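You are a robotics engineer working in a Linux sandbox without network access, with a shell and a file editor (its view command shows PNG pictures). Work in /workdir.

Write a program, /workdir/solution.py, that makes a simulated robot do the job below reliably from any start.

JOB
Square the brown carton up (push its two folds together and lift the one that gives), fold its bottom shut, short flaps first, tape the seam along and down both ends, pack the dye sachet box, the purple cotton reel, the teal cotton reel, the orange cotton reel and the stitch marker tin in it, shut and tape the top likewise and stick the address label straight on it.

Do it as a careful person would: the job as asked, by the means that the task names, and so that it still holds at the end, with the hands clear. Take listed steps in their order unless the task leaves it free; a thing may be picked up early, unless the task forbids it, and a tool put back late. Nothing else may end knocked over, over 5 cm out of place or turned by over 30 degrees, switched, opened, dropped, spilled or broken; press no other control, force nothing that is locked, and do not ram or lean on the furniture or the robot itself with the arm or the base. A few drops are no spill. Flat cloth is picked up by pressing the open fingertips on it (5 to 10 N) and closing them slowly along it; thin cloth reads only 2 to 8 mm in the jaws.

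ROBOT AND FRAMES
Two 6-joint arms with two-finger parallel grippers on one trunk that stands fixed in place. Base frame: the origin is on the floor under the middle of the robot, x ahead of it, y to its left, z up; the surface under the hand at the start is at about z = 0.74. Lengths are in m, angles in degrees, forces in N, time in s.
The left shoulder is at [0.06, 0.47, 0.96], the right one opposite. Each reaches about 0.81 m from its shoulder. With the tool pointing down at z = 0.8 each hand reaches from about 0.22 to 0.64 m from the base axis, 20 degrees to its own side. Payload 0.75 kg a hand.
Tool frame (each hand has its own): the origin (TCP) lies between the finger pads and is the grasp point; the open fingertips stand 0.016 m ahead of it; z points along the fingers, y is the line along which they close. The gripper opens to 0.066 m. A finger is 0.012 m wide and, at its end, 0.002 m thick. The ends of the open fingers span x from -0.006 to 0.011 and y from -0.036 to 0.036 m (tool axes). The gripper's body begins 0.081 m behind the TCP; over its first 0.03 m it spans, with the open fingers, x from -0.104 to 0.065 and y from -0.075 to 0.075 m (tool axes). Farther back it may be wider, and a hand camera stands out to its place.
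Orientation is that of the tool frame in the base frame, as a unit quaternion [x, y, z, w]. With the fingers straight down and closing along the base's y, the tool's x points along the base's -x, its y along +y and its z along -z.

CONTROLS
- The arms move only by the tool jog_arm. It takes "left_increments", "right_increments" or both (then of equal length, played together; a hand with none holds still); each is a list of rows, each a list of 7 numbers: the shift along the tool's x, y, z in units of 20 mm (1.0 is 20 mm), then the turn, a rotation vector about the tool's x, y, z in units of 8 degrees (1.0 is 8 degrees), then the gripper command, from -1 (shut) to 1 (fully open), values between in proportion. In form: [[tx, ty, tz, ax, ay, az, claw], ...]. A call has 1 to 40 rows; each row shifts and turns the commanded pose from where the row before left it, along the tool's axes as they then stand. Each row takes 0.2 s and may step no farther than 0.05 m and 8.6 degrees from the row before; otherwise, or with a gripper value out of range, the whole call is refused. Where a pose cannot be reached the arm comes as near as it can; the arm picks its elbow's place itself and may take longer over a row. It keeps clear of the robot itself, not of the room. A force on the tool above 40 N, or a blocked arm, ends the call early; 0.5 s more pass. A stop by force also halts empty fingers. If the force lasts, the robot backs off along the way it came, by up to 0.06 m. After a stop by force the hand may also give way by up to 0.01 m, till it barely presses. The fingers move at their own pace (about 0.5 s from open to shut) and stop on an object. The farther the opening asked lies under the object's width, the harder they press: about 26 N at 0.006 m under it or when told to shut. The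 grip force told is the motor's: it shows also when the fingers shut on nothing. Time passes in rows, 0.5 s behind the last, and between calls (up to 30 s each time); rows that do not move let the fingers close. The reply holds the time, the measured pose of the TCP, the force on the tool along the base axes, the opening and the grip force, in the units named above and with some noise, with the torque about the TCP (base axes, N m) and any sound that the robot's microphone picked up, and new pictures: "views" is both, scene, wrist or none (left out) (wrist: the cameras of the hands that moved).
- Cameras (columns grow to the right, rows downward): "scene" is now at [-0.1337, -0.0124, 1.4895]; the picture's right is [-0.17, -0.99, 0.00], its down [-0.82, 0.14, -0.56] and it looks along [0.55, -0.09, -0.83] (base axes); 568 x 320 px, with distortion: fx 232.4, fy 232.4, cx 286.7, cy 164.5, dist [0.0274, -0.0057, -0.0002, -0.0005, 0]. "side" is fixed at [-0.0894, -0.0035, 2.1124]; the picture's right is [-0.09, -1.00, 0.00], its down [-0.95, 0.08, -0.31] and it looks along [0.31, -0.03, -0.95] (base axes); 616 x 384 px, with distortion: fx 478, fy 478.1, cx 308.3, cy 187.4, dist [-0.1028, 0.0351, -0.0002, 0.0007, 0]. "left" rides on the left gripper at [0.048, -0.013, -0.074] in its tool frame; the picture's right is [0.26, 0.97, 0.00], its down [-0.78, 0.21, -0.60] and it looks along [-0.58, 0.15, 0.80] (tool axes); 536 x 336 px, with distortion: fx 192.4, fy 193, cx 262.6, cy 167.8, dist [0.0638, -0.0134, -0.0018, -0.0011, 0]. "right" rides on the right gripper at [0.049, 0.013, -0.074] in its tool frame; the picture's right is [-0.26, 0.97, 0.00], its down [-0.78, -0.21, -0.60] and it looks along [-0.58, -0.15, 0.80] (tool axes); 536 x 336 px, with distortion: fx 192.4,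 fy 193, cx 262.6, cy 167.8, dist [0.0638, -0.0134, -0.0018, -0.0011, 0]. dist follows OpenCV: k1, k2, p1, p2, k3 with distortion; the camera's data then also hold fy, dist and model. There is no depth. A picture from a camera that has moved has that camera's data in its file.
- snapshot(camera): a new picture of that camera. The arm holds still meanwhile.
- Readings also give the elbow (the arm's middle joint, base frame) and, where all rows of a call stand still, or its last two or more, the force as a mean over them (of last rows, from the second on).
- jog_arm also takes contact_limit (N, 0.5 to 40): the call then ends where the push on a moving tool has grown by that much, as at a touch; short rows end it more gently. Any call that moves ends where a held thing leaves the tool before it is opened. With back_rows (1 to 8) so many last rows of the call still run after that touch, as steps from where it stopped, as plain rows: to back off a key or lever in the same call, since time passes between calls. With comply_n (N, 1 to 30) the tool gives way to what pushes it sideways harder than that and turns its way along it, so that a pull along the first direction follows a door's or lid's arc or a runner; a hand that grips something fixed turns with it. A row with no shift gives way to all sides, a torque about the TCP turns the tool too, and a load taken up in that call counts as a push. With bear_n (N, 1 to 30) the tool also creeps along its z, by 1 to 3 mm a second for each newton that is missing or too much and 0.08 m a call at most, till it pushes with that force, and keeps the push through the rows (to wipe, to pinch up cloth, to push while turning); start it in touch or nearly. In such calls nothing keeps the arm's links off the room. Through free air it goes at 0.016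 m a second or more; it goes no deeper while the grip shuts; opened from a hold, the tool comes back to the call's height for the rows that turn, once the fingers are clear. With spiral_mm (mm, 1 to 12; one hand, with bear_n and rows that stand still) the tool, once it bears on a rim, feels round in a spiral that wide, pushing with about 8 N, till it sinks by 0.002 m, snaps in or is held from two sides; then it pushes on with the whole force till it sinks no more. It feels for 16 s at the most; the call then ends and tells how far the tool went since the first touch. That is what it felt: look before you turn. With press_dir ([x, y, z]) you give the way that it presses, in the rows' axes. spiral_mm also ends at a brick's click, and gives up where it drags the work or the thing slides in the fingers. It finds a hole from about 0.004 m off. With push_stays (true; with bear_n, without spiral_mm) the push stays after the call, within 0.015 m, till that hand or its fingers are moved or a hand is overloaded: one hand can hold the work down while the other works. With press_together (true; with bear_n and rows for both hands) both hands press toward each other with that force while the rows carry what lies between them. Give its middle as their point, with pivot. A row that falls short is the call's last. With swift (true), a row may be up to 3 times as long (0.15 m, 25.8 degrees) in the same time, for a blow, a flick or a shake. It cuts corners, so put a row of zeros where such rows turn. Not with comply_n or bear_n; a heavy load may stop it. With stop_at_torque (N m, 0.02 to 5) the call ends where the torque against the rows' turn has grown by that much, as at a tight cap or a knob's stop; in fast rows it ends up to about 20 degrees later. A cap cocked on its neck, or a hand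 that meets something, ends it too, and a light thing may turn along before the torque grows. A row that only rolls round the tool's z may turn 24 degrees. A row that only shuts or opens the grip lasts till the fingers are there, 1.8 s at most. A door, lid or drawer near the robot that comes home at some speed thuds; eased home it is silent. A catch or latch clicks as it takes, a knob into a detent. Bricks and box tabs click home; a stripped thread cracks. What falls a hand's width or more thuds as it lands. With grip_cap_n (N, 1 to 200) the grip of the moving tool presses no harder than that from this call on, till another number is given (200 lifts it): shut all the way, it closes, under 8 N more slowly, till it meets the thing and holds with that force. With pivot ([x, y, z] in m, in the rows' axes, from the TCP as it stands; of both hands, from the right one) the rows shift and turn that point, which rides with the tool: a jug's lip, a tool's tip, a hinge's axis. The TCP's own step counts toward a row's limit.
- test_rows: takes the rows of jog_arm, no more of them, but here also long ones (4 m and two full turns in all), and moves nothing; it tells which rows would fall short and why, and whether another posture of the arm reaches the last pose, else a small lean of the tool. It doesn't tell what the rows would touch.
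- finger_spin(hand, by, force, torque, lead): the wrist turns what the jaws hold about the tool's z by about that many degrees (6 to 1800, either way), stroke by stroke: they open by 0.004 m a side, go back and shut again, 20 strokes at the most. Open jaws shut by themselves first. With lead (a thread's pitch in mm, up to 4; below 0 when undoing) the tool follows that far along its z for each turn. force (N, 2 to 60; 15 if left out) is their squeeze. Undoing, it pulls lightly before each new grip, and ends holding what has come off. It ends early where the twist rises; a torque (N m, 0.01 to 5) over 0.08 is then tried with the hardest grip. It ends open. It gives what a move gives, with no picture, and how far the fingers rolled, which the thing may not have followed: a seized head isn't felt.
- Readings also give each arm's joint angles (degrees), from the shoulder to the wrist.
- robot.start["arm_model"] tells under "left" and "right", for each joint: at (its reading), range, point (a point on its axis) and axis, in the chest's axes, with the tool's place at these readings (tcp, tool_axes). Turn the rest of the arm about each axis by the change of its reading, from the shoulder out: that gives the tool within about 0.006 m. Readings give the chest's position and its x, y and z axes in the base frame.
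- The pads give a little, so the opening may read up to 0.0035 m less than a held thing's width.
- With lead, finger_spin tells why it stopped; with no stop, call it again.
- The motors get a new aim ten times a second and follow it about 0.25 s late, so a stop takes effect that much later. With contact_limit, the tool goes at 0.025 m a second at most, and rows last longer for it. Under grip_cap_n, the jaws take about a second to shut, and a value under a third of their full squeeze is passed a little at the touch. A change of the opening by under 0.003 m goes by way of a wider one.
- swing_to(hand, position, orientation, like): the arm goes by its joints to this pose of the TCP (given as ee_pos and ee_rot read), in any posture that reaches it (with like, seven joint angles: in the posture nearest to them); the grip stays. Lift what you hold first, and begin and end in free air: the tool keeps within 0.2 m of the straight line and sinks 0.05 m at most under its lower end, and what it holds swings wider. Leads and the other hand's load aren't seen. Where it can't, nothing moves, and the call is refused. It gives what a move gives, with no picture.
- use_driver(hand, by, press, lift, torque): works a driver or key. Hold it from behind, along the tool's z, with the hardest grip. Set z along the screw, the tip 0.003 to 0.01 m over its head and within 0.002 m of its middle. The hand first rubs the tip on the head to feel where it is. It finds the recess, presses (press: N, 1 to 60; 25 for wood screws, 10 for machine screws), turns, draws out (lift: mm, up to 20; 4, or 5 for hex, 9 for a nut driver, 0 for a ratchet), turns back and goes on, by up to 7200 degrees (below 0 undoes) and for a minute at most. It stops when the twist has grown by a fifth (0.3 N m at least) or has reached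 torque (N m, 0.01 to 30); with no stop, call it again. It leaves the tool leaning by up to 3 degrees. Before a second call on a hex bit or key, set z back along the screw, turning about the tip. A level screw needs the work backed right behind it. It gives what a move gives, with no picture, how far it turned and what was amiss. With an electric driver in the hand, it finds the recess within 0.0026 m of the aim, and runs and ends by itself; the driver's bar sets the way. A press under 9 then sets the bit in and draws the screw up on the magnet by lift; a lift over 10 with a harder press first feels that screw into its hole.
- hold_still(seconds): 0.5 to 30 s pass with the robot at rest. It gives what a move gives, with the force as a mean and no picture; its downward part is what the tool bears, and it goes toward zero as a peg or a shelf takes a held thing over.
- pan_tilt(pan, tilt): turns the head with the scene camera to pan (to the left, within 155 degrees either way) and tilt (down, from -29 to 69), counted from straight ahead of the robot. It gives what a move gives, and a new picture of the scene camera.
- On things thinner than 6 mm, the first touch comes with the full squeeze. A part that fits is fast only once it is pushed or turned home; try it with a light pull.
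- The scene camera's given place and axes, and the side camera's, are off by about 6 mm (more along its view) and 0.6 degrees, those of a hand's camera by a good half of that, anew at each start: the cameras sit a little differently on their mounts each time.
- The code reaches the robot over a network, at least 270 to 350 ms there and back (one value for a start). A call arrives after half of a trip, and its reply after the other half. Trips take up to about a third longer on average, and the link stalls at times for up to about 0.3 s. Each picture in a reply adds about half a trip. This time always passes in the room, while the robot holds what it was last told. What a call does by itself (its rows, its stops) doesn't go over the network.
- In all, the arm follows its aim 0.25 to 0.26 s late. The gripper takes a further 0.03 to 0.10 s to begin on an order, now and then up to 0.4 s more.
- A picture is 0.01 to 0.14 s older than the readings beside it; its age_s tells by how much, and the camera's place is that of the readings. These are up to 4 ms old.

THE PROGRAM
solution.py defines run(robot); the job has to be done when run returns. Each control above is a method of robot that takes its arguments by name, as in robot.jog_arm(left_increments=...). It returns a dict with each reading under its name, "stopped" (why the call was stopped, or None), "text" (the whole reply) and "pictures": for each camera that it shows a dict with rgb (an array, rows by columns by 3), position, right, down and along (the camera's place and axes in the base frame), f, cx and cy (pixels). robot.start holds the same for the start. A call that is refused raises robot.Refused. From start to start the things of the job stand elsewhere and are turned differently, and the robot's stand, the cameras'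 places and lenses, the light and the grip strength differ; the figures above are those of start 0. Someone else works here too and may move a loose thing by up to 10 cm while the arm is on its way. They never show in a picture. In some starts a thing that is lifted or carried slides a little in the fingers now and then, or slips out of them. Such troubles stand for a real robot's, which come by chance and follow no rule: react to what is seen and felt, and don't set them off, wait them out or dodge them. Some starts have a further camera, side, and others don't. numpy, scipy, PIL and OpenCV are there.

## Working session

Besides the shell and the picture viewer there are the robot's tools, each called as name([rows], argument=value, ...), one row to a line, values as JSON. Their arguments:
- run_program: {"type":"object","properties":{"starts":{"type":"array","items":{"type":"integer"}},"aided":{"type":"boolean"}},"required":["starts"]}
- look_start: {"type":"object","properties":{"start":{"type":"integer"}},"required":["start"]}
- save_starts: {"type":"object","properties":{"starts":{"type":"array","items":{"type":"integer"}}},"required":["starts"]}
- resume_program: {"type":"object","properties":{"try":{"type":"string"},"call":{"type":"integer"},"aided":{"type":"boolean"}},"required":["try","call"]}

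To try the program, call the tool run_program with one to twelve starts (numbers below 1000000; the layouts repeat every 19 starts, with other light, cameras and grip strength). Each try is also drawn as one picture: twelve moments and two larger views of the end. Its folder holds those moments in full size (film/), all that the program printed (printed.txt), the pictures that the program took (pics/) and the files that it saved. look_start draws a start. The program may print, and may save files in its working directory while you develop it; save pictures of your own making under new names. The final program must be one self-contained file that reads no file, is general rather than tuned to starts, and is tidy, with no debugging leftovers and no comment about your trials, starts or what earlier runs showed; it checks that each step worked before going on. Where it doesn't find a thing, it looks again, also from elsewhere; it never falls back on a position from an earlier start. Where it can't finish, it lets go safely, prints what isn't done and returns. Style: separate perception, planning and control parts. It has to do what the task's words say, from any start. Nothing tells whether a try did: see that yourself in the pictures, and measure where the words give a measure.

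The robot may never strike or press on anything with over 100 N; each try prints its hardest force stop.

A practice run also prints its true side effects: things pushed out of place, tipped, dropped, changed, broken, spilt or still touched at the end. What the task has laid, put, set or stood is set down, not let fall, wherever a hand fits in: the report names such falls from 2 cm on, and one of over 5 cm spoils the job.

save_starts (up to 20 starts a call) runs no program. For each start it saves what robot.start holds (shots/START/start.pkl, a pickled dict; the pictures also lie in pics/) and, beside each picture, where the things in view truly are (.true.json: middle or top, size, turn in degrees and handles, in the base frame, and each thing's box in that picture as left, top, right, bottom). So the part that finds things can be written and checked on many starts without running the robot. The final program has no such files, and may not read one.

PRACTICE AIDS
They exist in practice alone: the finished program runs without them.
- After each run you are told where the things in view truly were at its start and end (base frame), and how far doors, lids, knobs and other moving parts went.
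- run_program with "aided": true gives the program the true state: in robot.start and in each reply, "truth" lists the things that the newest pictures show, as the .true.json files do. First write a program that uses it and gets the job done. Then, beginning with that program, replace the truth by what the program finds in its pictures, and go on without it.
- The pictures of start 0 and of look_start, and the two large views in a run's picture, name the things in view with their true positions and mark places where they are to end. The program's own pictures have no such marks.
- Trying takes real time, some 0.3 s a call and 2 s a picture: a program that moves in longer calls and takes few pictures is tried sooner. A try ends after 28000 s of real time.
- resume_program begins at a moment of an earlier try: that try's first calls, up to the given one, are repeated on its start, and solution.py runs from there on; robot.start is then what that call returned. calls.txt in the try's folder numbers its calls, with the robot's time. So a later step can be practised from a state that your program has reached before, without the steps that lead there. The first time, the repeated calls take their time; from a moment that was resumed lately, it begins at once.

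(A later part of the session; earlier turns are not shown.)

```bash
cd /workdir && sed -n 470,913p dev/src/3_planning.py
```

```text
    say("      take out room", round(least, 4))  #DEV
    return best


# ---- Taping --------------------------------------------------------------------------
# The right hand draws the gun from the carton's +x end to its -x end.

GUN_WEIGHT, GUN_CENTRE = 4.5, np.array([0.03, 0.0, 0.0])


def handle_grip(slant):
    """The TCP's pose in the gun's frame, the fingers slanted towards the roller."""
    return aimed((-0.055, GUN_HANDLE[1], -0.008), sin(slant) * X - cos(slant) * Z, X)


# Lifted, the gun sinks in the fingers until its handle lies against the hand.
HANGING_GRIP = handle_grip(49)


def gun_ease(poses, obstacles):
    """1 or more where the right arm has room enough on a way, and does not fold up against itself; negative where it cannot go."""
    joints = np.array([joints_for("right", pose) for pose in poses])
    room = clearance(np.vstack([arm_points("right", row, hand_points()) for row in joints]), obstacles)
    return min(path_margin("right", poses) / 3, (169 - joints[:, 2].max()) / 3, room / 0.012)


def gun_lift(place, obstacles):
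    """The way up from a grasp of the lying gun, with the fingers as near to the hanging grip as room allows; None if there is none."""
    for slant, askew in sorted(grid((44, 35, 25, 15, 5), (0, -5, 5, -10, 10, -14, 14)), key=lambda pair: 2 * abs(pair[1]) - pair[0]):
        grip = handle_grip(slant)
        grasp = place @ shift(z=GUN_SIZE[2] / 2) @ placed(*origin(grip), askew) @ shift(*-origin(grip)) @ grip
        upright = [shift(z=height) @ grasp for height in (0.0, 0.04, 0.08, 0.12, 0.17)]
        if gun_ease(upright, obstacles) >= 1:
            way = [grasp]
            for pose in upright[1:]:
                slanted = (pose @ turn(Y, more) for more in np.linspace(44 - slant, 0, 8))
                way.append(next((step for step in slanted if gun_ease(between(way[-1], step, 3), obstacles) >= 1), pose))
            return way
    return None


def gun_swing(place, held, hand, slant, share=1.0):
    """The poses that hold the gun's handle at held along it while the gun rises about its roller, till it hangs.

    The fingers keep their slant; hand is their turn about the upright. With a share under 1 the roller is dragged.
    """
    level = placed(*origin(place)[:2], TABLE, heading(place))
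    fingers = turn(Y, -slant) @ turn(Z, hand) @ DOWN
    reach, height = GUN_SIZE[0] / 2 - held, 0.03 + 0.011 * place[2, 2]
    ends = [apply(turn(Y, angle), (-reach, 0, height)) for angle in range(0, 61, 10)] + [(-0.01, 0, reach + up) for up in (-0.004, 0.035)]
    return [level @ shift(held + share * (x + reach), GUN_HANDLE[1] * place[2, 2], z) @ fingers for x, _, z in ends]


def gun_places(home, table, obstacles):
    """Places with room to lay the hanging gun down and to take it again, those nearest to its home first."""
    places = [home] + places_on(np.arange(0.38, 0.51, 0.03), np.arange(-0.74, -0.39, 0.04), (heading(home), -25, -50))
    room = grid(np.linspace(-0.15, 0.21, 10), (-0.07, 0, 0.07), (0.01, 0.06))
    for place in sorted(places, key=lambda place: np.dot(apart(place, home), (1, 0.001))):
        points = apply(place, room)
        if clearance(points, obstacles) > 0 and points[:, 1].min() > table.corners()[:, 1].min() and gun_lift(place, obstacles):
            yield place


def laying_anew(fallen, home, table, obstacles):
    """The way that raises a fallen gun by its handle, a better place for it, and the way that lays it there.

    Before it goes down, the fingers swing the roller forward; else it would jam on the table.
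    """
    options = [(held, hand, slant, share) for held in (-0.132, -0.105) for share in (0.5, 0.0, 1.0)
               for slant in (0, 15, -15, 30, -30) for hand in (0, 180)]
    eases = [min(gun_ease(gun_swing(fallen, *option), obstacles), 1.5) for option in options]
    held, hand, *_ = option = options[np.argmax(eases)]
    say("      rise", option, round(max(eases), 2))  #DEV
    for place in gun_places(home, table, obstacles) if max(eases) > 0 else ():
        for slant in (15, 0, 30, -15):
            hands = (held, hand + 180 * (fallen[2, 2] < 0))
            fall = gun_swing(place, *hands, slant) + gun_swing(place, *hands, slant - 30)[-1:]
            if gun_ease(fall, obstacles) >= 1:
                say("      fall", origin(place)[:2].round(2), round(heading(place)), slant)  #DEV
                return gun_swing(fallen, *option), place, fall[::-1]
    raise Unreachable("the right hand cannot lay the tape gun down anew")


def hanging_load(pose):
    """The gun, hanging by the end of its handle from a hand at a pose."""
    outline = origin(pose) + grid((-0.06, 0.06), (-0.06, 0.06), (-0.29, -0.2, -0.1))
    return Load(GUN_WEIGHT, np.zeros(3), apply(inverse(pose), outline))


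def on_fingertips(pose):
    """The pose raised or lowered till the open fingertips touch the table."""
    return shift(z=TABLE - apply(pose, hand_points())[:, 2].min()) @ pose


def gun_view(place, grasp):
    """Where the hand's camera has the gun in view before it is taken."""
    return shift(*0.04 * place[:3, 0] + 0.15 * Z) @ grasp


def way_off(name, place, grasp):
    """The poses that take the open hand from a thing to where its camera has it in view."""
    if name == "tape gun":
        return [shift(z=0.07) @ grasp, gun_view(place, grasp)]
    return [grasp @ shift(z=-0.04), hover(grasp)]


def gun_load(grip):
    def drum(centre, radius, half, count):
        return np.array([centre + (radius * cos(angle), radius * sin(angle), side)
                         for angle in np.arange(count) * 360 / count for side in (-half, half)])

    outline = np.vstack([grid((-0.15, -0.1), (-0.028, -0.006), (-0.016, 0.016)), drum(GUN_HUB, ROLL_RADIUS, 0.025, 12),
                         drum(GUN_ROLLER, ROLLER_RADIUS, 0.028, 6), [(0.09, -0.052, -0.029)]])
    return Load(GUN_WEIGHT, apply(inverse(grip), GUN_CENTRE), apply(inverse(grip), outline))


def roller_goal(rim, grip, along, height, lean, push=(0.0, 0.0), aside=0.0, slew=0.0):
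    """The roller's axle across the seam; the handle leans forward from upright; push is along and up.

    Slewed, the gun is pushed against the hand's body and cannot swing aside between the fingers.
    """
    gun = shift(along, aside, height) @ turn(Z, slew) @ aimed((0, 0, 0), -Y, sin(lean) * X - cos(lean) * Z) @ shift(*-GUN_ROLLER)
    return Goal(gun @ grip, np.array([push[0], 0, push[1]]), apply(inverse(grip), GUN_ROLLER)).within(rim)


def roller_goals(rim, grip, stages):
    return [roller_goal(rim, grip, *stage) for stage in stages]


TAPE_BESIDE = (0.12, 0.03, 0, (0, 0), -0.16)
TAPE_READY = [(0.145, -0.01, 0, (0, 0), -0.11), (0.145, -0.035, -2)]
TAPE_FAR_WALL = [(0.135, -0.045, -4), (0.128, -0.045, -4, (-9, 0)), (0.128, 0.0, -4, (-9, 0))]
TAPE_FAR_HALF = [(0.127, 0.012, -2, (-5, 0)), (0.122, 0.024, 0, (-1, 0)), (0.086, 0.024, 4), (0.084, 0.015, 6, (-1, -10)),
                 (0.05, 0.015, 12, (-1, -10)), (0.0, 0.015, 15, (-1, -10))]
TAPE_NEAR_HALF = [(-0.115, 0.015, 20, (-1, -10)), (-0.14, 0.012, 26, (0, -3))]
TAPE_NEAR_WALL = [(-0.145, 0.006, 47), (-0.142, 0.002, 56, (0, 0), 0.003, 8), (-0.128, 0.002, 58, (9, -1), 0.003, 8),
                  (-0.128, -0.04, 58, (9, 0), 0.003, 8)]
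TAPE_CUT = [(-0.126, -0.048, 38, (12, 0), 0.003, 4)]
TAPE_LEAVE = [(-0.135, -0.05, 40), (-0.15, -0.04, 40), (-0.15, 0.05, 35)]


def seam_hold(rim, along=-0.075):
    """Holds both long flaps down near the end where the tape finishes."""
    return [press_goal(rim, np.array([along, 0, height]), X, 45, force)
            for height, force in ((0.1, 0), (0.06, 0), (0.0, 16))]


def side_hold(rim):
    """Holds the carton beside the gun's way."""
    return [press_goal(rim, np.array([-0.01, aside, height]), -Y, 50, force)
            for aside, height, force in ((0.09, 0.05, 0), (0.06, 0.015, 0), (0.06, 0.0, 20))]


# ---- The label -----------------------------------------------------------------------
# Its frame has x from the end that stands out of the feeder to the other end.

LABEL_ON_RIM = shift(y=0.03)
PINCHED = 0.014 - LABEL_LENGTH / 2
LABEL_DROOP = 15


def label_goals(frame, askew, stages):
    """The left hand's fingers above one another; a stage gives their tips' place along and above the label, their pitch and the opening.

    They pitch about the label's cross axis, so that they do not twist it when they hold it askew.
    """
    grip = turn(Z, askew) @ fingertips((0, 0, 0), X, -Y)
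    return [Goal(shift(along, 0, height) @ turn(Y, pitch + (pitch - 15) * abs(askew) / 90) @ grip, opening=opening).within(frame)
            for along, height, pitch, opening in stages]


LABEL_APPROACH = [(PINCHED - 0.04, 0.06, 19, 0.02), (PINCHED - 0.03, 0, 19, 0.02)]
LABEL_PINCH = [(PINCHED, 0, 19, 0.02)] + [(PINCHED, 0, 19, 0.0)] * 4
LABEL_PEEL = [(PINCHED - 0.005, 0.02, 19, 0.0), (PINCHED - 0.01, 0.05, 19, 0.0), (PINCHED - 0.03, 0.11, 15, 0.0)]
LABEL_ARRIVE = [(-0.034, 0.1, 15, 0.0), (-0.034, 0.06, 15, 0.0)]
LABEL_LAY = [(-0.034, 0.044, 15, 0.0), (-0.039, 0.03, 17, 0.0), (-0.0425, 0.016, 21, 0.0), (PINCHED, 0.007, 26, 0.0)]
LABEL_LEAVE = [(PINCHED, 0.01, 26, 0.008)] * 3 + [(-0.072, 0.012, 31, 0.008), (-0.085, 0.03, 34, 0.008), (-0.09, 0.07, 30, 0.008)]
LABEL_LOAD = Load(0.0, np.zeros(3), grid((-0.038, 0.038), (0, 0.03), (0.06, 0.11)))


def held_label(frame, stage):
    """Where the label hangs while the hand is at a stage."""
    along, height, pitch, _ = stage
    return frame @ shift(along, 0, height) @ turn(Y, pitch + LABEL_DROOP) @ shift(-PINCHED)


def smoothing_goals(side, frame, stages):
    """A hand's fingertips side by side on the label; a stage gives their place towards the hand's end, their height and their force."""
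    end, lean = -OUTWARD[side], {"left": 45, "right": 36}[side]
    return [replace(press_goal(frame, np.array([end * along, 0, height]), -end * X, lean, force), opening=0.045)
            for along, height, force in stages]


SMOOTH_READY = [(0.11, 0.07, 0)]
SMOOTH_DOWN = [(0.018, 0.06, 0), (0.018, 0.012, 0)]
SMOOTH_TOUCH, SMOOTH_HOLD = [(0.018, 0, 0)], [(0.018, 0, 18)]
SMOOTH_RUB = [(0.018, 0, 6), (0.059, 0, 6), (0.059, 0.012, 0), (0.018, 0.012, 0)]


# ---- Choosing the places of the work -------------------------------------------------

@dataclass(frozen=True)
class Sweep:
    """What some work needs round its place: the hands' poses, and points that hands, gun and carton pass through."""
    paths: list
    points: np.ndarray

    @classmethod
    def of(cls, cartons, *works, held=()):
        """Each work is a path of goals for one hand or both; held lists the points of what the right one holds in the last."""
        paths, points = [], [place_points(carton.panels(), *edge_points(carton.panels(), 0.02)[:2]) for carton in cartons]
        for work in works:
            for side, goals in work.items():
                paths.append((side, [goal.pose for goal in goals]))
                for row in straight_rows({side: goals[0]}, {side: goals}, (0.03, 12))[side]:
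                    points.append(apply(row.pose, hand_points(row.opening or 0.0)))
                    if work is works[-1] and len(held):
                        points.append(apply(row.pose, held))
        points = np.vstack(points)
        return cls(paths, points[np.unique(np.round(points / 0.012), axis=0, return_index=True)[1]])

    def margin(self, place):
        return min(path_margin(side, [place @ pose for pose in poses]) for side, poses in self.paths)

    def room(self, place, obstacles):
        return clearance(apply(place, self.points), obstacles)


@cache
def squaring_sweep():
    bed = np.eye(4)
    tube = lying_carton(bed, 87)
    return Sweep.of([lying_carton(bed, skew) for skew in (FLAT_SKEW, 45, 87)],
                    fold_goals(bed, sum(unfolding(FLAT_SKEW), []) + FOLD_LEAVE),
                    wall_goals(standing_up(tube, tube)[0]))


def on_table(upper, lower):
    """The standing carton, in the frame of its place."""
    carton = replace(standing_carton(np.eye(4), lower), upper=upper)
    return replace(carton, pose=shift(z=-TABLE) @ carton.pose)


@cache
def packing_sweep():
    tube, upright, spread = on_table((0,) * 4, (0,) * 4), on_table((0,) * 4, SHUT), on_table((-80, 0, -80, 0), SHUT)
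    slots = [{"left": [Goal(pose) for pose in packing_way(upright, name)]} for name in ITEMS]
    return Sweep.of([tube, upright, spread], wall_goals(standing_up(tube, tube)[-1]), wall_goals(turning_upright(upright, upright)[-1]),
                    spreading_goals(upright.rim, sum(long_flap_spread(), [])), *slots,
                    *(short_flap_goals(sum(short_flap_fold(carton.rim), [])) for carton in (tube, upright)))


@cache
def taping_sweep(bottom_up):
    carton = on_table(SHUT, (0,) * 4 if bottom_up else SHUT)
    rim = carton.rim
    works = [short_flap_goals(short_flap_carry(rim, rim)[1]), long_flap_goals(rim, sum(long_flap_fold(0 if bottom_up else SPREAD), [])),
             {"left": seam_hold(rim)}, {"left": side_hold(rim)}]
    if bottom_up:
        works.append(wall_goals(turning_upright(carton, carton)[0]))
    stages = [TAPE_BESIDE] + TAPE_READY + TAPE_FAR_WALL + TAPE_FAR_HALF + TAPE_NEAR_HALF + TAPE_NEAR_WALL + TAPE_CUT + TAPE_LEAVE
    return Sweep.of([carton], *works, {"right": roller_goals(rim, HANGING_GRIP, stages)}, held=gun_load(HANGING_GRIP).points)


@cache
def peeling_sweep(askew):
    return Sweep.of([], {"left": label_goals(shift(z=LABEL_HEIGHT - TABLE), askew, LABEL_APPROACH + LABEL_PINCH + LABEL_PEEL)})


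@cache
def labelling_sweep(askew):
    carton = on_table(SHUT, SHUT)
    label = carton.rim @ LABEL_ON_RIM
    return Sweep.of([carton], {"left": label_goals(label, askew, LABEL_ARRIVE + LABEL_LAY + LABEL_LEAVE)},
                    {"left": smoothing_goals("left", label, SMOOTH_DOWN + SMOOTH_RUB)},
                    {"right": smoothing_goals("right", label, SMOOTH_READY + SMOOTH_DOWN + SMOOTH_RUB)})


def flat_outline(bed):
    return apply(bed, grid(np.linspace(0.001 - HALF_LENGTH, 2 * HALF_WIDTH + HALF_LENGTH, 20), np.linspace(-1, 1, 14) * (WALL / 2 + FLAP), (CARD,)))


def footprint(place):
    return apply(place, grid(np.linspace(-1, 1, 12) * HALF_LENGTH, np.linspace(-1, 1, 9) * HALF_WIDTH, (0.02,)))


def overhang(place, table):
    return max(0.0, table.corners()[:, 0].min() - footprint(place)[:, 0].min())


def best_place(sweep, candidates, fixed, cost):
    """The place at the least cost among those that leave the joints and the sweep the most room."""
    def merit(place):
        ease = min(sweep.margin(place) / 6, 1)
        return -np.inf if ease < 0 else min(ease, sweep.room(place, fixed) / 0.018) - cost(place)
    best = max(candidates, key=merit)
    if sweep.margin(best) < 0:
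        raise Unreachable("there is no place on the table where both arms can work")
    return best


def places_on(xs, ys, yaws):
    return [placed(x, y, TABLE, yaw) for x, y, yaw in grid(xs, ys, yaws)]


@dataclass(frozen=True)
class Stations:
    """Where the carton is squared, where it is stood and packed, and where its bottom and its top are taped."""
    bed: np.ndarray
    pack: np.ndarray
    bottom: np.ndarray
    top: np.ndarray

    def busy(self, bed=None):
        """The points near the table that the work passes through; bed is where the carton lies, if it still does."""
        points = [apply(self.pack, packing_sweep().points), apply(self.bottom, taping_sweep(True).points)]
        points += [footprint(place) for place in between(self.pack, self.bottom, 6)]
        if bed is not None:
            points += [apply(self.bed, squaring_sweep().points), flat_outline(blend(bed, self.bed, 0.5)), flat_outline(self.bed)]
        points = np.vstack(points)
        return points[points[:, 2] < TABLE + REEL[2] + 0.015]


def choose_bed(bed, places):
    """Where the flat carton is best squared: where it lies, if that will do."""
    fixed = bulks(places, *ITEMS) + [BASE_PLATE]
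    beds = [bed] + places_on(np.arange(0.325, 0.45, 0.01), np.arange(-0.21, 0.06, 0.01), (-90,))
    return best_place(squaring_sweep(), beds, fixed, lambda place: 0.45 * (place is not bed) + 0.5 * apart(place, bed)[0])


def choose_stations(bed, places, table):
    fixed = bulks(places, *ITEMS) + [BASE_PLATE]
    pack = best_place(packing_sweep(), places_on(np.arange(0.28, 0.345, 0.01), np.arange(-0.03, 0.025, 0.01), (-97, -90, -84)), fixed,
                      lambda place: 4 * overhang(place, table) + 2 * origin(place)[1])
    candidates = places_on(np.arange(0.31, 0.365, 0.005), np.arange(-0.115, -0.05, 0.01), (-42, -39, -36, -33))
    bottom, top = (best_place(taping_sweep(bottom_up), candidates, fixed, lambda place: overhang(place, table) + origin(place)[1])
                   for bottom_up in (True, False))
    return Stations(choose_bed(bed, places), pack, bottom, top)


def choose_labelling(place, places, table):
    """How far askew the fingers take the label, and where the carton stands meanwhile: at its present place, if that will do."""
    fixed, feeder = bulks(places) + [BASE_PLATE], places["address label"]

    def merit(option):
        askew, spot = option
        peeling, labelling = peeling_sweep(askew), labelling_sweep(askew)
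        ease = min(peeling.margin(feeder) / 6, peeling.room(feeder, [block(spot, (2 * HALF_LENGTH, 2 * HALF_WIDTH, WALL + 2 * CARD))]) / 0.02, 1)
        if ease > 0:
            ease = min(ease, labelling.margin(spot) / 6, labelling.room(spot, fixed) / 0.012)
        return ease - abs(askew) / 80 - 0.3 * (spot is not place) - 0.5 * apart(spot, place)[0] - 4 * overhang(spot, table)

    spots = [place] + places_on(np.arange(0.3, 0.39, 0.02), np.arange(-0.27, -0.06, 0.02), (heading(place),))
    return max(itertools.product(range(10, -41, -10), spots), key=merit)


# ---- Moving things out of the way ----------------------------------------------------

TILTS = (0, -12, 12, -24, 24, -35, 35, -45, -6, 6, -18, 18, -30, 30, -40, 21, -21)
AMPLE = 2


@dataclass(frozen=True)
class Transfer:
    """A thing to be moved to a spot, by which hand at what tilt, and how easily it is taken."""
    name: str
    spot: np.ndarray
    side: str
    tilt: float
    ease: float


@dataclass(frozen=True)
class Clearing:
    """Plans where the things wait: out of the busy points, and where they can be taken for packing.

    The standard is the share of the usual margins that is asked for.
    """
    busy: np.ndarray
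    table: Box
    carton: Box
    open_carton: Box
    standard: float = 1.0

    def fine(self, name, places, ease=1.3):
        """Whether a thing can stay where it is."""
        packed = list(ITEMS)[:list(ITEMS).index(name) + 1]
        around = bulks(places, *packed) + [BASE_PLATE, self.open_carton]
        return (clearance(self.busy, bulk(name, places[name])) > 0.008
                and item_grasp("left", name, places[name], SLOTS[name][4], around)[1] >= ease * self.standard)

    def spots(self, name, places, for_good):
        """Free places for a thing, those with room all round first; for good, they are clear of the work."""
        near, left = self.table.corners()[:, 0].min(), self.table.corners()[:, 1].max()
        others, spots = bulks(places, name) + [self.carton], []
        best, step = np.array([0.35, 0.2 if for_good else 0.0, TABLE]), 0.005 + 0.01 * self.standard
        for spot in places_on(np.arange(near + step, 0.6, step), np.arange(left - 0.03, best[1] - 0.2, -step),
                              (0, 45, 90, 135) if name in TURNS else (0,)):
            outline = apply(spot, grid((-1, 0, 1), (-1, 0, 1), (0.1, 0.5)) * ITEMS[name] * (0.5, 0.5, 1))
            gaps = np.array([clearance(self.busy, bulk(name, spot)) - 0.008 - 0.01 * self.standard if for_good else 1,
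                             clearance(outline, others) - 0.008, left - outline[:, 1].max(), outline[:, 0].min() - near + 0.015])
            if gaps.min() > 0:
                spots.append((np.minimum(gaps, 0.022).sum() - 0.03 * length(origin(spot) - best), spot))
        return [spot for _, spot in sorted(spots, key=lambda entry: -entry[0])][:int(80 / self.standard**2)]

    def transfer(self, side, name, places):
        """The left hand puts a thing where it is fine; the right one puts it where the left one can take it with ease."""
        around = bulks(places, name) + [BASE_PLATE, self.carton]
        eases = {}
        for tilt in TILTS:
            eases[tilt] = min(item_grasp(side, name, places[name], tilt, around)[1], AMPLE)
            if list(eases.values()).count(AMPLE) == 3 / self.standard:
                break
        tilts = [tilt for tilt in sorted(eases, key=lambda tilt: -eases[tilt]) if eases[tilt] > 0][:int(3 / self.standard)]
        good = [other for other in ITEMS if other in places and other != name and self.fine(other, places)]

        def serves(spot):
            after = {**places, name: spot}
            if side == "right":
                return item_grasp("left", name, spot, 0, around)[1] >= AMPLE * self.standard
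            return all(self.fine(other, after) for other in [name] + good if length(origin(after[other]) - origin(spot)) < 0.16)

        for spot in filter(serves, self.spots(name, places, side == "left") if tilts else []):
            for tilt in tilts:
                if item_grasp(side, name, spot, tilt, around)[1] >= 1.2 * self.standard:
                    return Transfer(name, spot, side, tilt, eases[tilt])
        return None

    def next_transfer(self, places):
        """The thing to move next, with smaller margins where the table is crowded; None if none need or can be moved."""
        misplaced = [name for name in ITEMS if name in places and not self.fine(name, places, 0.8)]
        options = {}
        for name in misplaced:
            options["left", name] = self.transfer("left", name, places)
            if options["left", name] and options["left", name].ease >= AMPLE:
                return options["left", name]
        if max((option.ease for option in options.values() if option), default=0) < 1.3:
            for name in misplaced:
                around = bulks(places, name) + [BASE_PLATE, self.carton]
                if all(item_grasp("left", name, places[name], tilt, around)[1] < 1.3 for tilt in TILTS):
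                    options["right", name] = self.transfer("right", name, places)
        if misplaced and not any(options.values()) and self.standard > 0.25:
            return replace(self, standard=self.standard / 2).next_transfer(places)
        return max(filter(None, options.values()), key=lambda option: option.ease, default=None)
```

```bash
cd /workdir && grep -v "lane\|confirm in" runs/113_start240/log.txt | tail -60 | cut -c1-200; cat dev/x_gun.py; ls runs/113_start228 runs/113_start228/pics | head -80
```

```text
181 t392 approach:2128 jog_ | l [ 0.405 -0.008  0.985] e[ 2 -1  5] r0.6
182 t394 approach:2128 jog_ | l [ 0.403 -0.006  0.98 ] e[0 1 0] r0.1
      before in 0.999 around 0.11
184 t401 bend_long_flaps:2488 jog_ | l [ 0.349 -0.074  0.933] e[-4 -2  1] r0.9 F[  9 -11  16] T0.27 | r [ 0.31  -0.113  0.938] e[0 3 2] r0.5 F[ 0  2 12] T0.34
185 t404 bend_long_flaps:2489 jog_ | l [ 0.388 -0.001  1.037] e[1 0 1] r0.5 | r [ 0.274 -0.186  1.042] e[0 2 1] r0.3
186 t405 look_at:2267 jog_ | l [ 0.388 -0.001  1.038] e[0 0 2] r0.5 | r [ 0.274 -0.186  1.042] e[0 2 1] r0.3
   carton [ 0.3423 -0.0901  0.8665] -44.3 86.3 [44. 98. 49. 98.]
    tape gun ([0.359, -0.55], 2) 0.54
193 t425 take_gun:2513 jog_ | r [ 0.305 -0.57   0.813] e[ 0 -1  2] r0.3
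    tape gun ([0.358, -0.552], 0) 0.41
195 t428 take_gun:2517 jog_ | r [ 0.305 -0.569  0.778] e[0 0 2] r0.1
196 t430 take_gun:2519 jog_ | r [ 0.305 -0.57   0.758] e[ 0 -1  2] r0.4
197 t431 take_gun:2519 jog_ | r [ 0.304 -0.57   0.759] e[ 0 -1  2] r0.3
198 t432 take_gun:2519 jog_ | r [ 0.303 -0.569  0.757] e[-1  0  1] r0.3
199 t433 take_gun:2519 jog_ | r [ 0.304 -0.569  0.759] e[0 0 2] r0.3
      touch r -1.1
200 t434 take_gun:2520 jog_ | r [ 0.304 -0.57   0.762] e[ 0 -1  1] r0.4
201 t436 take:2280 jog_ | r [ 0.304 -0.571  0.762] e[-1 -2  1] r0.5 o0.0216
202 t440 take:2286 jog_ | r [ 0.306 -0.57   0.835] e[  2  -1 -96] r8.6 o0.0216
    TEXT right hand out of reach, approached as far as the arm can: row 12 (row 12: the arm would meet the robot's body; short by 0.007 m and 3.0 degrees)
203 t441 take:2286 swin | l [0.287 0.045 1.014] e[0 0 0] r0.2
204 t442 take:2286 swin | r [ 0.306 -0.57   0.834] e[0 0 0] r0.2 o0.0216
PRINT Trying again: a pose was out of reach.
   @ drop:2803 take_gun:2522 take:2286
205 t444 let_go:2139 jog_ | l [0.287 0.045 1.014] e[0 0 0] r0.2
206 t446 let_go:2143 jog_ | l [0.29  0.048 1.108] e[ 1  0 -1] r0.4
207 t448 let_go:2143 jog_ | r [ 0.296 -0.571  0.925] e[-1  0 -1] r0.3 o0.0216
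209 t453 set_down:2292 jog_ | r [ 0.306 -0.57   0.854] e[ 1 -2 81] r33.2 o0.0216
    TEXT right hand out of reach, approached as far as the arm can: row 10 (row 10: the arm would meet the robot's body; short by 0.003 m and 0.0 degrees)
210 t454 set_down:2292 swin | l [0.29  0.048 1.109] e[0 0 0] r0.1
211 t455 set_down:2292 swin | r [ 0.305 -0.57   0.853] e[-1  1 -1] r0.6 o0.0216
PRINT Trying again: a pose was out of reach.
   @ let_go:2146 put_back:2302 set_down:2292
212 t457 let_go:2143 jog_ | r [ 0.296 -0.572  0.945] e[ 0 -1 -1] r0.3 o0.0216
214 t461 set_down:2292 jog_ | r [ 0.306 -0.57   0.854] e[ 1 -1 81] r33.3 o0.0216
    TEXT right hand out of reach, approached as far as the arm can: row 10 (row 10: the arm would meet the robot's body; short by 0.003 m and 0.0 degrees)
215 t462 set_down:2292 swin | l [0.29  0.048 1.109] e[0 0 0] r0.1
216 t463 set_down:2292 swin | r [ 0.306 -0.57   0.854] e[ 0 -1  0] r0.4 o0.0216
PRINT Trying again: a pose was out of reach.
   @ let_go:2146 put_back:2302 set_down:2292
217 t466 let_go:2143 jog_ | r [ 0.296 -0.572  0.946] e[ 0 -2  0] r0.4 o0.0216
219 t470 set_down:2292 jog_ | r [ 0.306 -0.57   0.855] e[ 1 -1 82] r33.6 o0.0216
    TEXT right hand out of reach, approached as far as the arm can: row 10 (row 10: the arm would meet the robot's body; short by 0.005 m and 0.0 degrees)
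220 t471 set_down:2292 swin | l [0.29  0.048 1.11 ] e[0 0 0] r0.2
221 t472 set_down:2292 swin | r [ 0.306 -0.57   0.855] e[0 0 0] r0.1 o0.0216
PRINT Trying again: a pose was out of reach.
   @ let_go:2146 put_back:2302 set_down:2292
222 t474 let_go:2143 jog_ | r [ 0.297 -0.569  0.946] e[ 0  1 -1] r0.2 o0.0216
224 t478 set_down:2292 jog_ | r [ 0.306 -0.57   0.854] e[ 1 -1 81] r33.6 o0.0216
    TEXT right hand out of reach, approached as far as the arm can: row 10 (row 10: the arm would meet the robot's body; short by 0.004 m and 0.0 degrees)
225 t479 set_down:2292 swin | l [0.289 0.048 1.112] e[0 0 0] r0.0
226 t480 set_down:2292 swin | r [ 0.305 -0.57   0.853] e[0 0 0] r0.3 o0.0216
PRINT Trying again: a pose was out of reach.
   @ let_go:2146 put_back:2302 set_down:2292
227 t483 let_go:2143 jog_ | r [ 0.297 -0.571  0.945] e[ 1 -1 -1] r0.4 o0.0216
229 t487 set_down:2292 jog_ | r [ 0.305 -0.569  0.853] e[ 1  0 80] r33.7 o0.0216
    TEXT right hand out of reach, approached as far as the arm can: row 10 (row 10: the arm would meet the robot's body; short by 0.004 m and 0.0 degrees)
230 t488 set_down:2292 swin | l [0.289 0.048 1.113] e[0 0 0] r0.0
231 t489 set_down:2292 swin | r [ 0.305 -0.569  0.853] e[-1  0 -1] r0.3 o0.0216
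EXC Failure a pose was out of reach @ persist:2102 let_go:2146 put_back:2302 set_down:2292 move:1954 _play:2039 _recover:2051
def _true_gun(job):
    T={}
    for c in ("right","scene"):
        job.look(c); T.update({t["name"]:t for t in job.arms.robot.last.get("truth",[])})
    g=T.get("red tape gun"); return g and (g["centre"],g["yaw"],g["tilt"])
def extra(job):
    arms=job.arms; rng=np.random.default_rng(int(origin(job.carton.pose)[0]*1e7))
    for k in range(3):
        done=[]
        def drop():
            if done: return
            job.take_gun(); top=arms.goal("right").pose; say("LIFTED",arms.opening("right"))
            beside=roller_goal(job.carton.rim, job.gun_grip, *TAPE_BESIDE).pose
            job.travel(right=beside); gun_state(job)
            rows=joint_rows("right",arms.goal("right"),top,job.obstacles()+[LOW_THINGS],arms.hands["right"].load)
            share=[rng.uniform(0,0.35),rng.uniform(0.35,1),1][k]; arms._play({"right":rows[:int(share*len(rows))+1]})
            if k==2: arms.move(CAREFUL,right=blend(*job.holds["right"].way[1:3],rng.random()))
            done.append(1); job.gun_returns=8
            with suppress(Failure): arms.grip(right=0.04)
            arms.grip(right=0.0); arms.wait(1)
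            say("DROP",k,round(share,2),origin(arms.pose("right")).round(2),_true_gun(job))
            raise Failure("injected")
        job.persist(drop); say("AFTER",_true_gun(job),"home",origin(job.gun_home)[:2].round(3),round(heading(job.gun_home)))
        if "tape gun" not in job.places: return
runs/113_start228:
calls.txt
film
film.png
log.pkl
log.txt
pics
printed.txt
solution.py

runs/113_start228/pics:
000_left.json
000_left.png
000_right.json
000_right.png
000_scene.json
000_scene.png
000_side.json
000_side.png
005_scene.json
005_scene.png
006_scene.json
006_scene.png
009_left.json
009_left.png
011_left.json
011_left.png
013_left.json
013_left.png
016_left.json
016_left.png
019_left.json
019_left.png
021_left.json
021_left.png
024_left.json
024_left.png
026_left.json
026_left.png
029_left.json
029_left.png
033_right.json
033_right.png
035_right.json
035_right.png
038_right.json
038_right.png
040_right.json
040_right.png
043_right.json
043_right.png
045_right.json
045_right.png
048_right.json
048_right.png
050_right.json
050_right.png
053_right.json
053_right.png
059_left.json
059_left.png
062_left.json
062_left.png
075_left.json
075_left.png
079_left.json
079_left.png
082_left.json
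082_left.png
094_left.json
094_left.png
099_right.json
099_right.png
101_right.json
101_right.png
113_right.json
113_right.png
118_left.json
118_left.png
120_left.json
```

```bash
cd /workdir && cat dev/x_body.py; cat tools/lib.py; grep -n "PEDESTALS" -B2 -A3 dev/src/1_geometry.py; grep -n "def arm_points" -A16 dev/src/1_geometry.py;  grep -n "def hand_points" -A22 dev/src/1_geometry.py; grep -n "JOINT_RANGE" dev/src/1_geometry.py
```

```text
def extra(job):
    arms=job.arms; rng=np.random.default_rng(0); out=[]
    job.travel(right=shift(0.42,-0.5,0.98)@handle_grip(25)@shift(0))
    start=arms.hands["right"].commanded
    while len(out)<420:
        pose=placed(rng.uniform(0.22,0.38),rng.uniform(-0.62,-0.33),rng.uniform(0.76,0.95),rng.uniform(-45,45))@shift(*-origin(handle_grip(0)))@handle_grip(rng.uniform(-10,48))
        if rng.random()<0.3: pose=pose@turn(Z,rng.choice([-60,60,90,-90]))
        j=joints_for("right",pose)
        if joint_margin(j)<2 or path_margin("right",between(start,pose,8))<2: continue
        d=inverse(start)@pose
        r=arms.robot.robot.test_rows(right_increments=[[*(origin(d)/ROW_SHIFT),*(twist(d)/ROW_TURN),1.0]])
        out.append((pose,r["text"]))
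    pickle.dump(out,open("body.pkl","wb"))
# shared by the offline tools: the program's parts, and access to recorded runs
import sys,glob,os,pickle,json,time
for _f in sorted(glob.glob('/workdir/dev/src/[1-5]_*.py')): exec(compile(open(_f).read(),_f,'exec'))
say=print
np.set_printoptions(precision=4,suppress=True,linewidth=200)
def truth_of(s):
    T={}
    for f in glob.glob(f'/workdir/shots/{s}/pics/*.true.json'):
        for t in json.load(open(f))['things']: T[t['name']]=t
    return T
def readpose(r,h):
    p=shift(*r[h+'_ee_pos']); p[:3,:3]=Rotation.from_quat(r[h+'_ee_rot']).as_matrix(); return p
def show(ims,cols=3,scale=1,name='a'):
    h=max(i.shape[0] for i in ims); w=max(i.shape[1] for i in ims)
    ims=[np.pad(i if i.ndim==3 else np.dstack([i]*3),((0,h-i.shape[0]),(0,w-i.shape[1]),(0,0))) for i in ims]
    cols=min(cols,len(ims))
    while len(ims)%cols: ims.append(ims[0]*0)
    m=np.vstack([np.hstack(ims[i:i+cols]) for i in range(0,len(ims),cols)]).astype(np.uint8)
    cv2.imwrite(f'/workdir/view/{name}.png',cv2.resize(m,None,fx=scale,fy=scale,interpolation=cv2.INTER_AREA if scale<1 else cv2.INTER_CUBIC)[...,::-1])
def draw(shot,boxes,k=1,im=None,col=(0,255,0)):
    if im is None: im=cv2.resize(shot.rgb,None,fx=k,fy=k,interpolation=cv2.INTER_CUBIC)
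    i,l,a=edge_points(boxes,0.004); P=place_points(boxes,i,l); P=P[shot.shows(P)]
    for u in (shot.project(P)+0.5)*k: im[int(u[1]),int(u[0])]=col
    return im
def _unpack(o):
    if isinstance(o, dict) and "__c" in o:
        x = object.__new__(globals()[o["__c"]]); x.__dict__.update(_unpack(o["d"])); return x
    if isinstance(o, dict): return {k: _unpack(v) for k, v in o.items()}
    if isinstance(o, (list, tuple, set)): return type(o)(_unpack(v) for v in o)
    return o
class Run:
    def __init__(s,name='-'):
        s.dir=sorted(glob.glob('/workdir/runs/*'))[-1] if name=='-' else name if '/' in name else sorted(glob.glob(f'/workdir/runs/{name}*'))[0]
        d=pickle.load(open(s.dir+'/log.pkl','rb')); s.log={e['n']:e for e in d['log']}; s.marks=d['marks']; s.job=_unpack(d['job']); s.name=s.dir.split('/')[-1]
        last=next((e['r'] for e in s.log.values() if 'left_ee_pos' in e['r']),{})
        for e in s.log.values(): last=e['r']=dict({k:v for k,v in last.items() if k!='truth'},**e['r'])
    def at(s,k): return _unpack(s.marks[k]['job'])
    def shot(s,n,c=None,cal=True):
        e=s.log[n]; c=c or next(iter(e['pics'])); p=dict(e['pics'][c]); p['rgb']=cv2.imdecode(np.frombuffer(p['rgb'],np.uint8),1)
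        x=Shot(c,p,joints_for(c,readpose(e['r'],c)) if c in SIDES else None); x.n=n
        return s.job.calibration.correct(x) if cal and c!='side' else x
    def shots(s,a=0,b=9999,cams=None,cal=True): return [s.shot(n,c,cal) for n,e in s.log.items() if a<=n<=b for c in e['pics'] if (c in cams if cams else c!='side')]
    def truth(s,a=0,b=9999): return {t['name']:t for n,e in s.log.items() if a<=n<=b for t in e['r'].get('truth',[])}
def true_gun(T,G0):
    g=T.get("red tape gun")
    if not g: return None
    d=np.array(g["handles"][0])-g["centre"]
    def res(x):
        G=spin(x)@G0
        return np.r_[(G[:3,:3]@[-0.0934,-0.017,0]-d)*1000,np.degrees(np.arccos(np.clip(G[2,2],-1,1)))-g["tilt"],wrap(heading(G)-g["yaw"])*np.hypot(G[0,0],G[1,0])*0.5]
    G=spin(least_squares(res,np.zeros(3)+0.1).x)@G0; G[:3,3]=g["centre"]; return G
def hand_at(R,n,h): return tool_pose(h,joints_for(h,readpose(R.log[n]['r'],h))+R.job.calibration.offsets[h])
def recalibrate(R):
    """Calibration from the run's survey pictures with the present code."""
    n=R.marks[1]['n'] if 1 in R.marks else 43; S=R.shots(0,min(n,43),cal=False); C=Calibration(); C.balance(S[:1])
    flat=search_carton([C.correct(S[0])],lying_carton(placed(0.35,-0.1,TABLE,-90)),0.25,range(-40,41,4))
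    S=R.shots(0,min(n,43),cal=False); C.balance(S); carton,m=C.solve(S,flat); R.job.calibration=C; return carton,S,m
def grown(box, margin): return replace(box, half=box.half + margin)
271-
272-BASE_PLATE = block(shift(0, 0, 0.755), (0.362, 1.4, 0.075))
273:PEDESTALS = [Drum(shift(*SHOULDER[side][:2], 0.86), np.array([0.1, 0.1, 0.045])) for side in SIDES]
274-
275-
276-def hand_bulk(pose):
196:def arm_points(side, joints, held):
197-    """Points on the outside of the forearm, and the given points of the tool frame."""
198-    pose, _, points = chain(side, joints)
199-    forearm = points[3] + np.linspace(0, 1, 5)[:, None] * (points[2] - points[3])
200-    return np.vstack([apply(pose, held), *(forearm + 0.035 * way for way in (X, -X, Y, -Y, -Z))])
201-
202-
203-def fingertips(point, pointing, x_towards):
204-    """The TCP pose that has the middle between the fingertips at a point."""
205-    return aimed(point, pointing, x_towards) @ shift(z=-FINGERTIP)
206-
207-
208-# ---- The things of the job -----------------------------------------------------------
209-
210-TABLE = 0.74
211-
212-CARD = 0.003
186:def hand_points(opening=FULL_OPENING):
187-    """Points on the outside of a gripper, in its tool frame."""
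188-    fingers = [grid((0.0025 - wide, 0.0025 + wide), (-opening / 2 - thick, opening / 2 + thick), (z,))
189-               for z, wide, thick in ((FINGERTIP, 0.006, 0.003), (0.0, 0.01, 0.008), (-0.017, 0.016, 0.016),
190-                                      (-0.033, 0.022, 0.024), (-0.05, 0.028, 0.029), (-0.062, 0.025, 0.029))]
191-    body = [grid((-0.018, 0.022), (-0.075, -0.04, 0.04, 0.075), (-0.076, -0.1)), grid((-0.03, 0.03), (-0.035, 0.035), (-0.081, -0.14, -0.2))]
192-    cameras = [grid((-0.104, -0.065), (-0.022, 0.022), (-0.091, -0.135)), grid((0.055, 0.065), (-0.02, 0.02), (-0.072, -0.09))]
193-    return np.vstack(fingers + body + cameras)
194-
195-
196-def arm_points(side, joints, held):
197-    """Points on the outside of the forearm, and the given points of the tool frame."""
198-    pose, _, points = chain(side, joints)
199-    forearm = points[3] + np.linspace(0, 1, 5)[:, None] * (points[2] - points[3])
200-    return np.vstack([apply(pose, held), *(forearm + 0.035 * way for way in (X, -X, Y, -Y, -Z))])
201-
202-
203-def fingertips(point, pointing, x_towards):
204-    """The TCP pose that has the middle between the fingertips at a point."""
205-    return aimed(point, pointing, x_towards) @ shift(z=-FINGERTIP)
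206-
207-
208-# ---- The things of the job -----------------------------------------------------------
131:JOINT_RANGE = np.array([[-170, -100, 28, -170, 8, -171], [170, 66, 174, 170, 122, 171]], float)
182:    return min(np.min(joints - JOINT_RANGE[0]), np.min(JOINT_RANGE[1] - joints))
```

```bash
cd /workdir && sed -n 1,540p dev/src/2_perception.py | sed -n 300,540p
```

```text
        turned = [replace(box, pose=placed(*centre, angle) @ shift(*-centre) @ box.pose) for box in boxes]
        score = 0
        for shot, view in zip(shots, views):
            inside = stencil.shadow(turned, shot.eye)
            border = cv2.dilate(inside, np.ones((9, 9))) - inside
            score = score + correlate(view, (inside - border) / max(inside.sum(), 1))
        index = np.unravel_index(np.argmax(np.where(within, score, -np.inf)), within.shape)
        if score[index] > best[1]:
            best = (placed(*chart.points[index], angle) @ shift(*-centre), score[index])
    return best


def search_carton(shots, carton, radius, turns):
    """The carton shifted by up to radius and turned by one of the turns to where most card shows."""
    motion, _ = search_blocks(shots, [shot.card for shot in shots], carton.panels(), origin(carton.pose), radius, turns, 0.005)
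    return replace(carton, pose=motion @ carton.pose)


def toppled(shot, name, place):
    """The place of a reel that lies on its side, with x along or across its axis; None for a thing that stands."""
    hue = shot.hues.get(name.split()[0])
    if hue is None or shot.at(hue, apply(place, grid((-0.008, 0, 0.008), (-0.008, 0, 0.008), (REEL[2],)))).mean() < 0.6:
        return None
    lying = Drum(place @ shift(z=REEL[0] / 2) @ turn(Y, 90), np.array(REEL) / 2)
    motion, _ = search_blocks([shot], [2 * np.maximum(hue, shot.hues["white"]) - 1], [lying], origin(lying.pose), 0.012, range(0, 180, 6), 0.001)
    return motion @ place


# ---- Fitting a model of blocks to the outline of the card ----------------------------

def edge_points(boxes, spacing=0.008):
    """Points along the long edges of blocks: the block's index, the point in its frame, the edge's axis."""
    index, local, axis = [], [], []
    for number, box in enumerate(boxes):
        for along in np.flatnonzero(box.half > spacing):
            shares = [(-1, 1)] * 3
            shares[along] = np.linspace(-0.9, 0.9, int(2 * box.half[along] / spacing))
            points = grid(*shares) * box.half
            index += [number] * len(points)
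            axis += [along] * len(points)
            local.append(points)
    return np.array(index), np.vstack(local), np.array(axis)


def place_points(boxes, index, local):
    poses = np.array([box.pose for box in boxes])[index]
    return np.einsum("nij,nj->ni", poses[:, :3, :3], local) + poses[:, :3, 3]


@dataclass
class Outline:
    """Points of a model's outline in a picture, and where along its normals the card was seen to end."""
    index: np.ndarray
    local: np.ndarray
    normal: np.ndarray
    seen: np.ndarray

    def misfit(self, shot, boxes):
        """In pixels."""
        return np.sum((shot.project(place_points(boxes, self.index, self.local)) - self.seen) * self.normal, axis=1)


def trace_outline(shot, boxes, reach, sign):
    """Looks for the end of the card within reach pixels of the model's outline; with sign -1 the card is outside of it."""
    index, local, axis = edge_points(boxes)
    points = place_points(boxes, index, local)
    poses = np.array([box.pose for box in boxes])[index]
    outward = np.cross(points - shot.eye, poses[np.arange(len(axis)), :3, axis])
    outward *= (np.sign(np.sum(outward * (points - poses[:, :3, 3]), axis=1)) / (length(outward) + 1e-9))[:, None]
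    pixel = length(points - shot.eye)[:, None] / shot.focal[0]
    keep = shot.shows(points)
    for probe, box in itertools.product((points + 0.0002 * outward, points + 4 * pixel * outward), boxes):
        keep &= ~box.hit(shot.eye, probe)
    if not keep.any():
        return Outline(index[keep], local[keep], np.zeros((0, 2)), np.zeros((0, 2)))
    start = shot.project(points[keep])
    tangent = shot.project(points[keep] + 1e-3 * poses[np.arange(len(axis)), :3, axis][keep]) - start
    normal = tangent[:, ::-1] * (-1, 1) / (length(tangent)[:, None] + 1e-9)
    normal *= np.sign(np.sum((shot.project((points + 1e-3 * outward)[keep]) - start) * normal, axis=1))[:, None]
    steps = np.arange(-reach - 3, reach + 4)
    lines = start[:, None] + steps[:, None] * normal[:, None]
    warmth, card = sign * shot.read(shot.warmth, lines), sign * shot.read(shot.card, lines)
    slope = warmth[:, 2:-4] - warmth[:, 4:-2]
    merit = slope * (card[:, :-6] > 0.5) * (card[:, 6:] < -0.5) * (1 - 0.5 * np.abs(steps[3:-3]) / reach)
    row, best = np.arange(len(start)), np.clip(merit.argmax(axis=1), 1, 2 * reach - 1)
    before, peak, after = (slope[row, best + step] for step in (-1, 0, 1))
    fine = np.clip(0.5 * (before - after) / np.minimum(before - 2 * peak + after, -1e-6), -0.5, 0.5)
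    found = merit[row, best] > 0.02
    seen = start + (best - reach + fine)[:, None] * normal
    return Outline(index[keep][found], local[keep][found], normal[found], seen[found])


def fit_outline(shots, build, spread, reaches, sign=1, noise=3.0):
    """The parameters that bring a model's outline onto the card's in all pictures.

    build(parameters) returns the model's blocks and may move the cameras. The parameters
    start at 0 and are expected to be within spread. Returns them, and for each picture
    the misfits of its outline points.
    """
    x = np.zeros(len(spread))
    for reach in reaches:
        boxes = build(x * spread)
        outlines = [trace_outline(shot, boxes, reach, sign) for shot in shots]

        def misfits(values):
            model = build(values * spread)
            return [outline.misfit(shot, model) for shot, outline in zip(shots, outlines)]

        first = np.concatenate(misfits(x))
        slopes = np.column_stack([np.concatenate(misfits(x + 0.01 * axis)) - first for axis in np.eye(len(x))]) / 0.01
        step = np.zeros(len(x))
        for scale in np.geomspace(reach, max(0.7, reach / 6), 6):
            weighted = slopes.T / (noise**2 * (1 + ((first + slopes @ step) / scale)**2))
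            step = -np.linalg.solve(weighted @ slopes + np.eye(len(x)), weighted @ first + x)
        x += step
    return x * spread, misfits(x)


def covers(shots, carton):
    """Whether the carton's model covers the card in the pictures, and little else.

    The top of the upright carton does not count, since other things may show there.
    """
    chart = Chart(origin(carton.pose), 0.3, 0.003)
    ignored = [BASE_PLATE] + [block(carton.rim, (0.2, 0.145, 0))] * (carton.lower == SHUT)
    inside, around = [], []
    for shot in shots:
        shadow = chart.shadow(carton.panels(), shot.eye)
        card = shot.at(shot.card, chart.points) * (1 - chart.shadow(ignored, shot.eye))
        inside.append(card[cv2.erode(shadow, np.ones((3, 3))) > 0])
        around.append(card[cv2.dilate(shadow, np.ones((9, 9))) > cv2.dilate(shadow, np.ones((5, 5)))])
    inside, around = (np.mean(card > 0.5) / (np.mean(np.abs(card) > 0.5) + 1e-9) for card in map(np.concatenate, (inside, around)))
    covers.last = f"in {inside:.3f} around {around:.2f}"  #DEV
    return inside > 0.94 and around < 0.35


def confirmed(shots, carton, misfits):
    """Whether the carton's model covers the card, and the card ends at the model's outline."""
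    close = np.abs(np.concatenate(misfits)) < 2
    covers(shots, carton), say("      confirm", covers.last, close.sum(), "%.2f" % (close.sum() / max(1, len(close))))  #DEV
    return covers(shots, carton) and close.sum() > max(60, 0.75 * len(close))


def nudged(carton, x, y, yaw):
    """The carton shifted on the table and turned about its middle."""
    centre = origin(carton.pose)
    return replace(carton, pose=placed(*centre + (x, y, 0), yaw) @ shift(*-centre) @ carton.pose)


def locate_carton(shots, guesses):
    """The carton as the pictures show it, starting from the first of the guesses that leads there; else None."""
    for (radius, turns), guess in itertools.product(((0.02, range(-8, 9, 4)), (0.16, range(-40, 41, 5))), guesses):
        start = search_carton(shots, guess, radius, turns)
        flaps = [1e-3 if guess.lying or guess.upper == SHUT else 3 if abs(angle) < 10 else 10 for angle in guess.upper]

        def varied(values):
            moved = nudged(start, *values[:3])
            return replace(moved, skew=start.skew + values[3], upper=tuple(np.round(start.upper + values[4:], 2))).resting()

        spread = np.array([0.015, 0.015, 5, 6] + flaps)
        values, misfits = fit_outline(shots, lambda values: varied(values).panels(), spread, (16, 10, 6, 3))
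        if confirmed(shots, varied(values), misfits):
            return varied(values)
    return None


def taped_shares(shots, rim):
    """How much of the tape's lane is warmer than the card beside it: down the -x end, along the seam and down the +x end."""
    across, down = np.linspace(-0.012, 0.012, 5), np.linspace(-0.015, -0.04, 6)
    lanes = [(grid((-HALF_LENGTH,), across, down), -X), (grid(np.linspace(-0.1, 0.1, 21), across, (0,)), Z),
             (grid((HALF_LENGTH,), across, down), X)]
    shares = []
    for points, normal in lanes:
        taped = np.zeros(len(points), bool)
        for shot in shots:
            if unit(apply(inverse(rim), shot.eye) - points.mean(axis=0)) @ normal > 0.15:
                lane, *beside = (shot.at(shot.warmth, apply(rim, points + aside * Y)) for aside in (0, -0.048, 0.048))
                taped |= lane > np.maximum(np.median(beside, axis=1).max(), 0.17) + 0.04
                say("      lane", shot.name, normal, np.percentile(lane, (5, 50, 95)).round(2), np.median(beside, axis=1).round(2))  #DEV
        shares.append(taped.mean())
    return np.array(shares)


def locate_gun(shots, tcp, grip):
    """How the hand at tcp holds the gun, as the TCP's pose in the gun's frame; None if it does not show."""
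    def varied(values):
        return shift(*origin(grip) + values[:3]) @ spin(values[3:]) @ shift(*-origin(grip)) @ grip

    spread = np.array([0.004, 0.002, 0.004, 0.7, 5, 0.7])
    values, misfits = fit_outline(shots, lambda values: gun_blocks(tcp @ inverse(varied(values))), spread, (20, 12, 6, 3))
    close = np.abs(np.concatenate(misfits)) < 2
    say("      gun fit", values, [len(m) for m in misfits], close.mean())  #DEV
    return varied(values) if close.sum() > max(15, 0.6 * len(close)) else None


def locate_label(shots, frame, tilting):
    """The label's pose in a frame near which it is expected, in front of card; None if it does not show."""
    def build(values):
        return [Box(frame @ placed(*values[:4]) @ spin([*values[4:], 0]), np.array([*LABEL_HALF, 1e-4]))]

    spread = np.array([0.008, 0.008, tilting / 2000, 8, tilting / 2, tilting])
    values, misfits = fit_outline(shots, build, spread, (24, 12, 6, 3), sign=-1)
    close = np.abs(np.concatenate(misfits)) < 2
    say("      label fit", values, [len(m) for m in misfits], close.sum())  #DEV
    return placed(*values[:2], 0, values[3]) if close.sum() > max(10, 0.6 * len(close)) else None


# ---- Calibration ---------------------------------------------------------------------

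@dataclass
class Calibration:
    """How the arms' joints and the cameras differ from what the robot tells, and the cameras' colour gains."""
    offsets: dict = field(default_factory=lambda: {name: np.zeros(6) for name in SIDES + ("scene",)})
    mounts: dict = field(default_factory=lambda: {name: np.zeros(6) for name in SIDES + ("scene",)})
    gains: dict = field(default_factory=dict)

    def balance(self, shots):
        """Sets the gains of the shots' cameras from the colour of the table."""
        for name in {shot.name for shot in shots}:
            colours = [shot.table_colour() for shot in shots if shot.name == name]
            self.gains[name] = TABLE_COLOUR / np.median([colour for colour in colours if colour is not None] or [TABLE_COLOUR], axis=0)

    def correct(self, shot):
        shot.locate(self.offsets[shot.name], self.mounts[shot.name])
        shot.gains = self.gains.get(shot.name, shot.gains)
        return shot

    def solve(self, shots, flat):
        """Fits offsets and mounts to the flat carton's outline; returns that carton and the misfits."""
        joint, mount = [0.8] * 3 + [2.5] * 3, [0.003] * 3 + [0.35] * 3
        spread = np.array([0.02, 0.02, 3] + 2 * (joint + mount) + [0.006] * 3 + [0.6] * 3)

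        def build(values):
            self.offsets["left"], self.mounts["left"], self.offsets["right"], self.mounts["right"], \
                self.mounts["scene"] = values[3:].reshape(5, 6)
            for shot in shots:
                self.correct(shot)
            return nudged(flat, *values[:3]).panels()

        values, misfits = fit_outline(shots, build, spread, (40, 24, 12, 6, 3))
        return nudged(flat, *values[:3]), misfits
```

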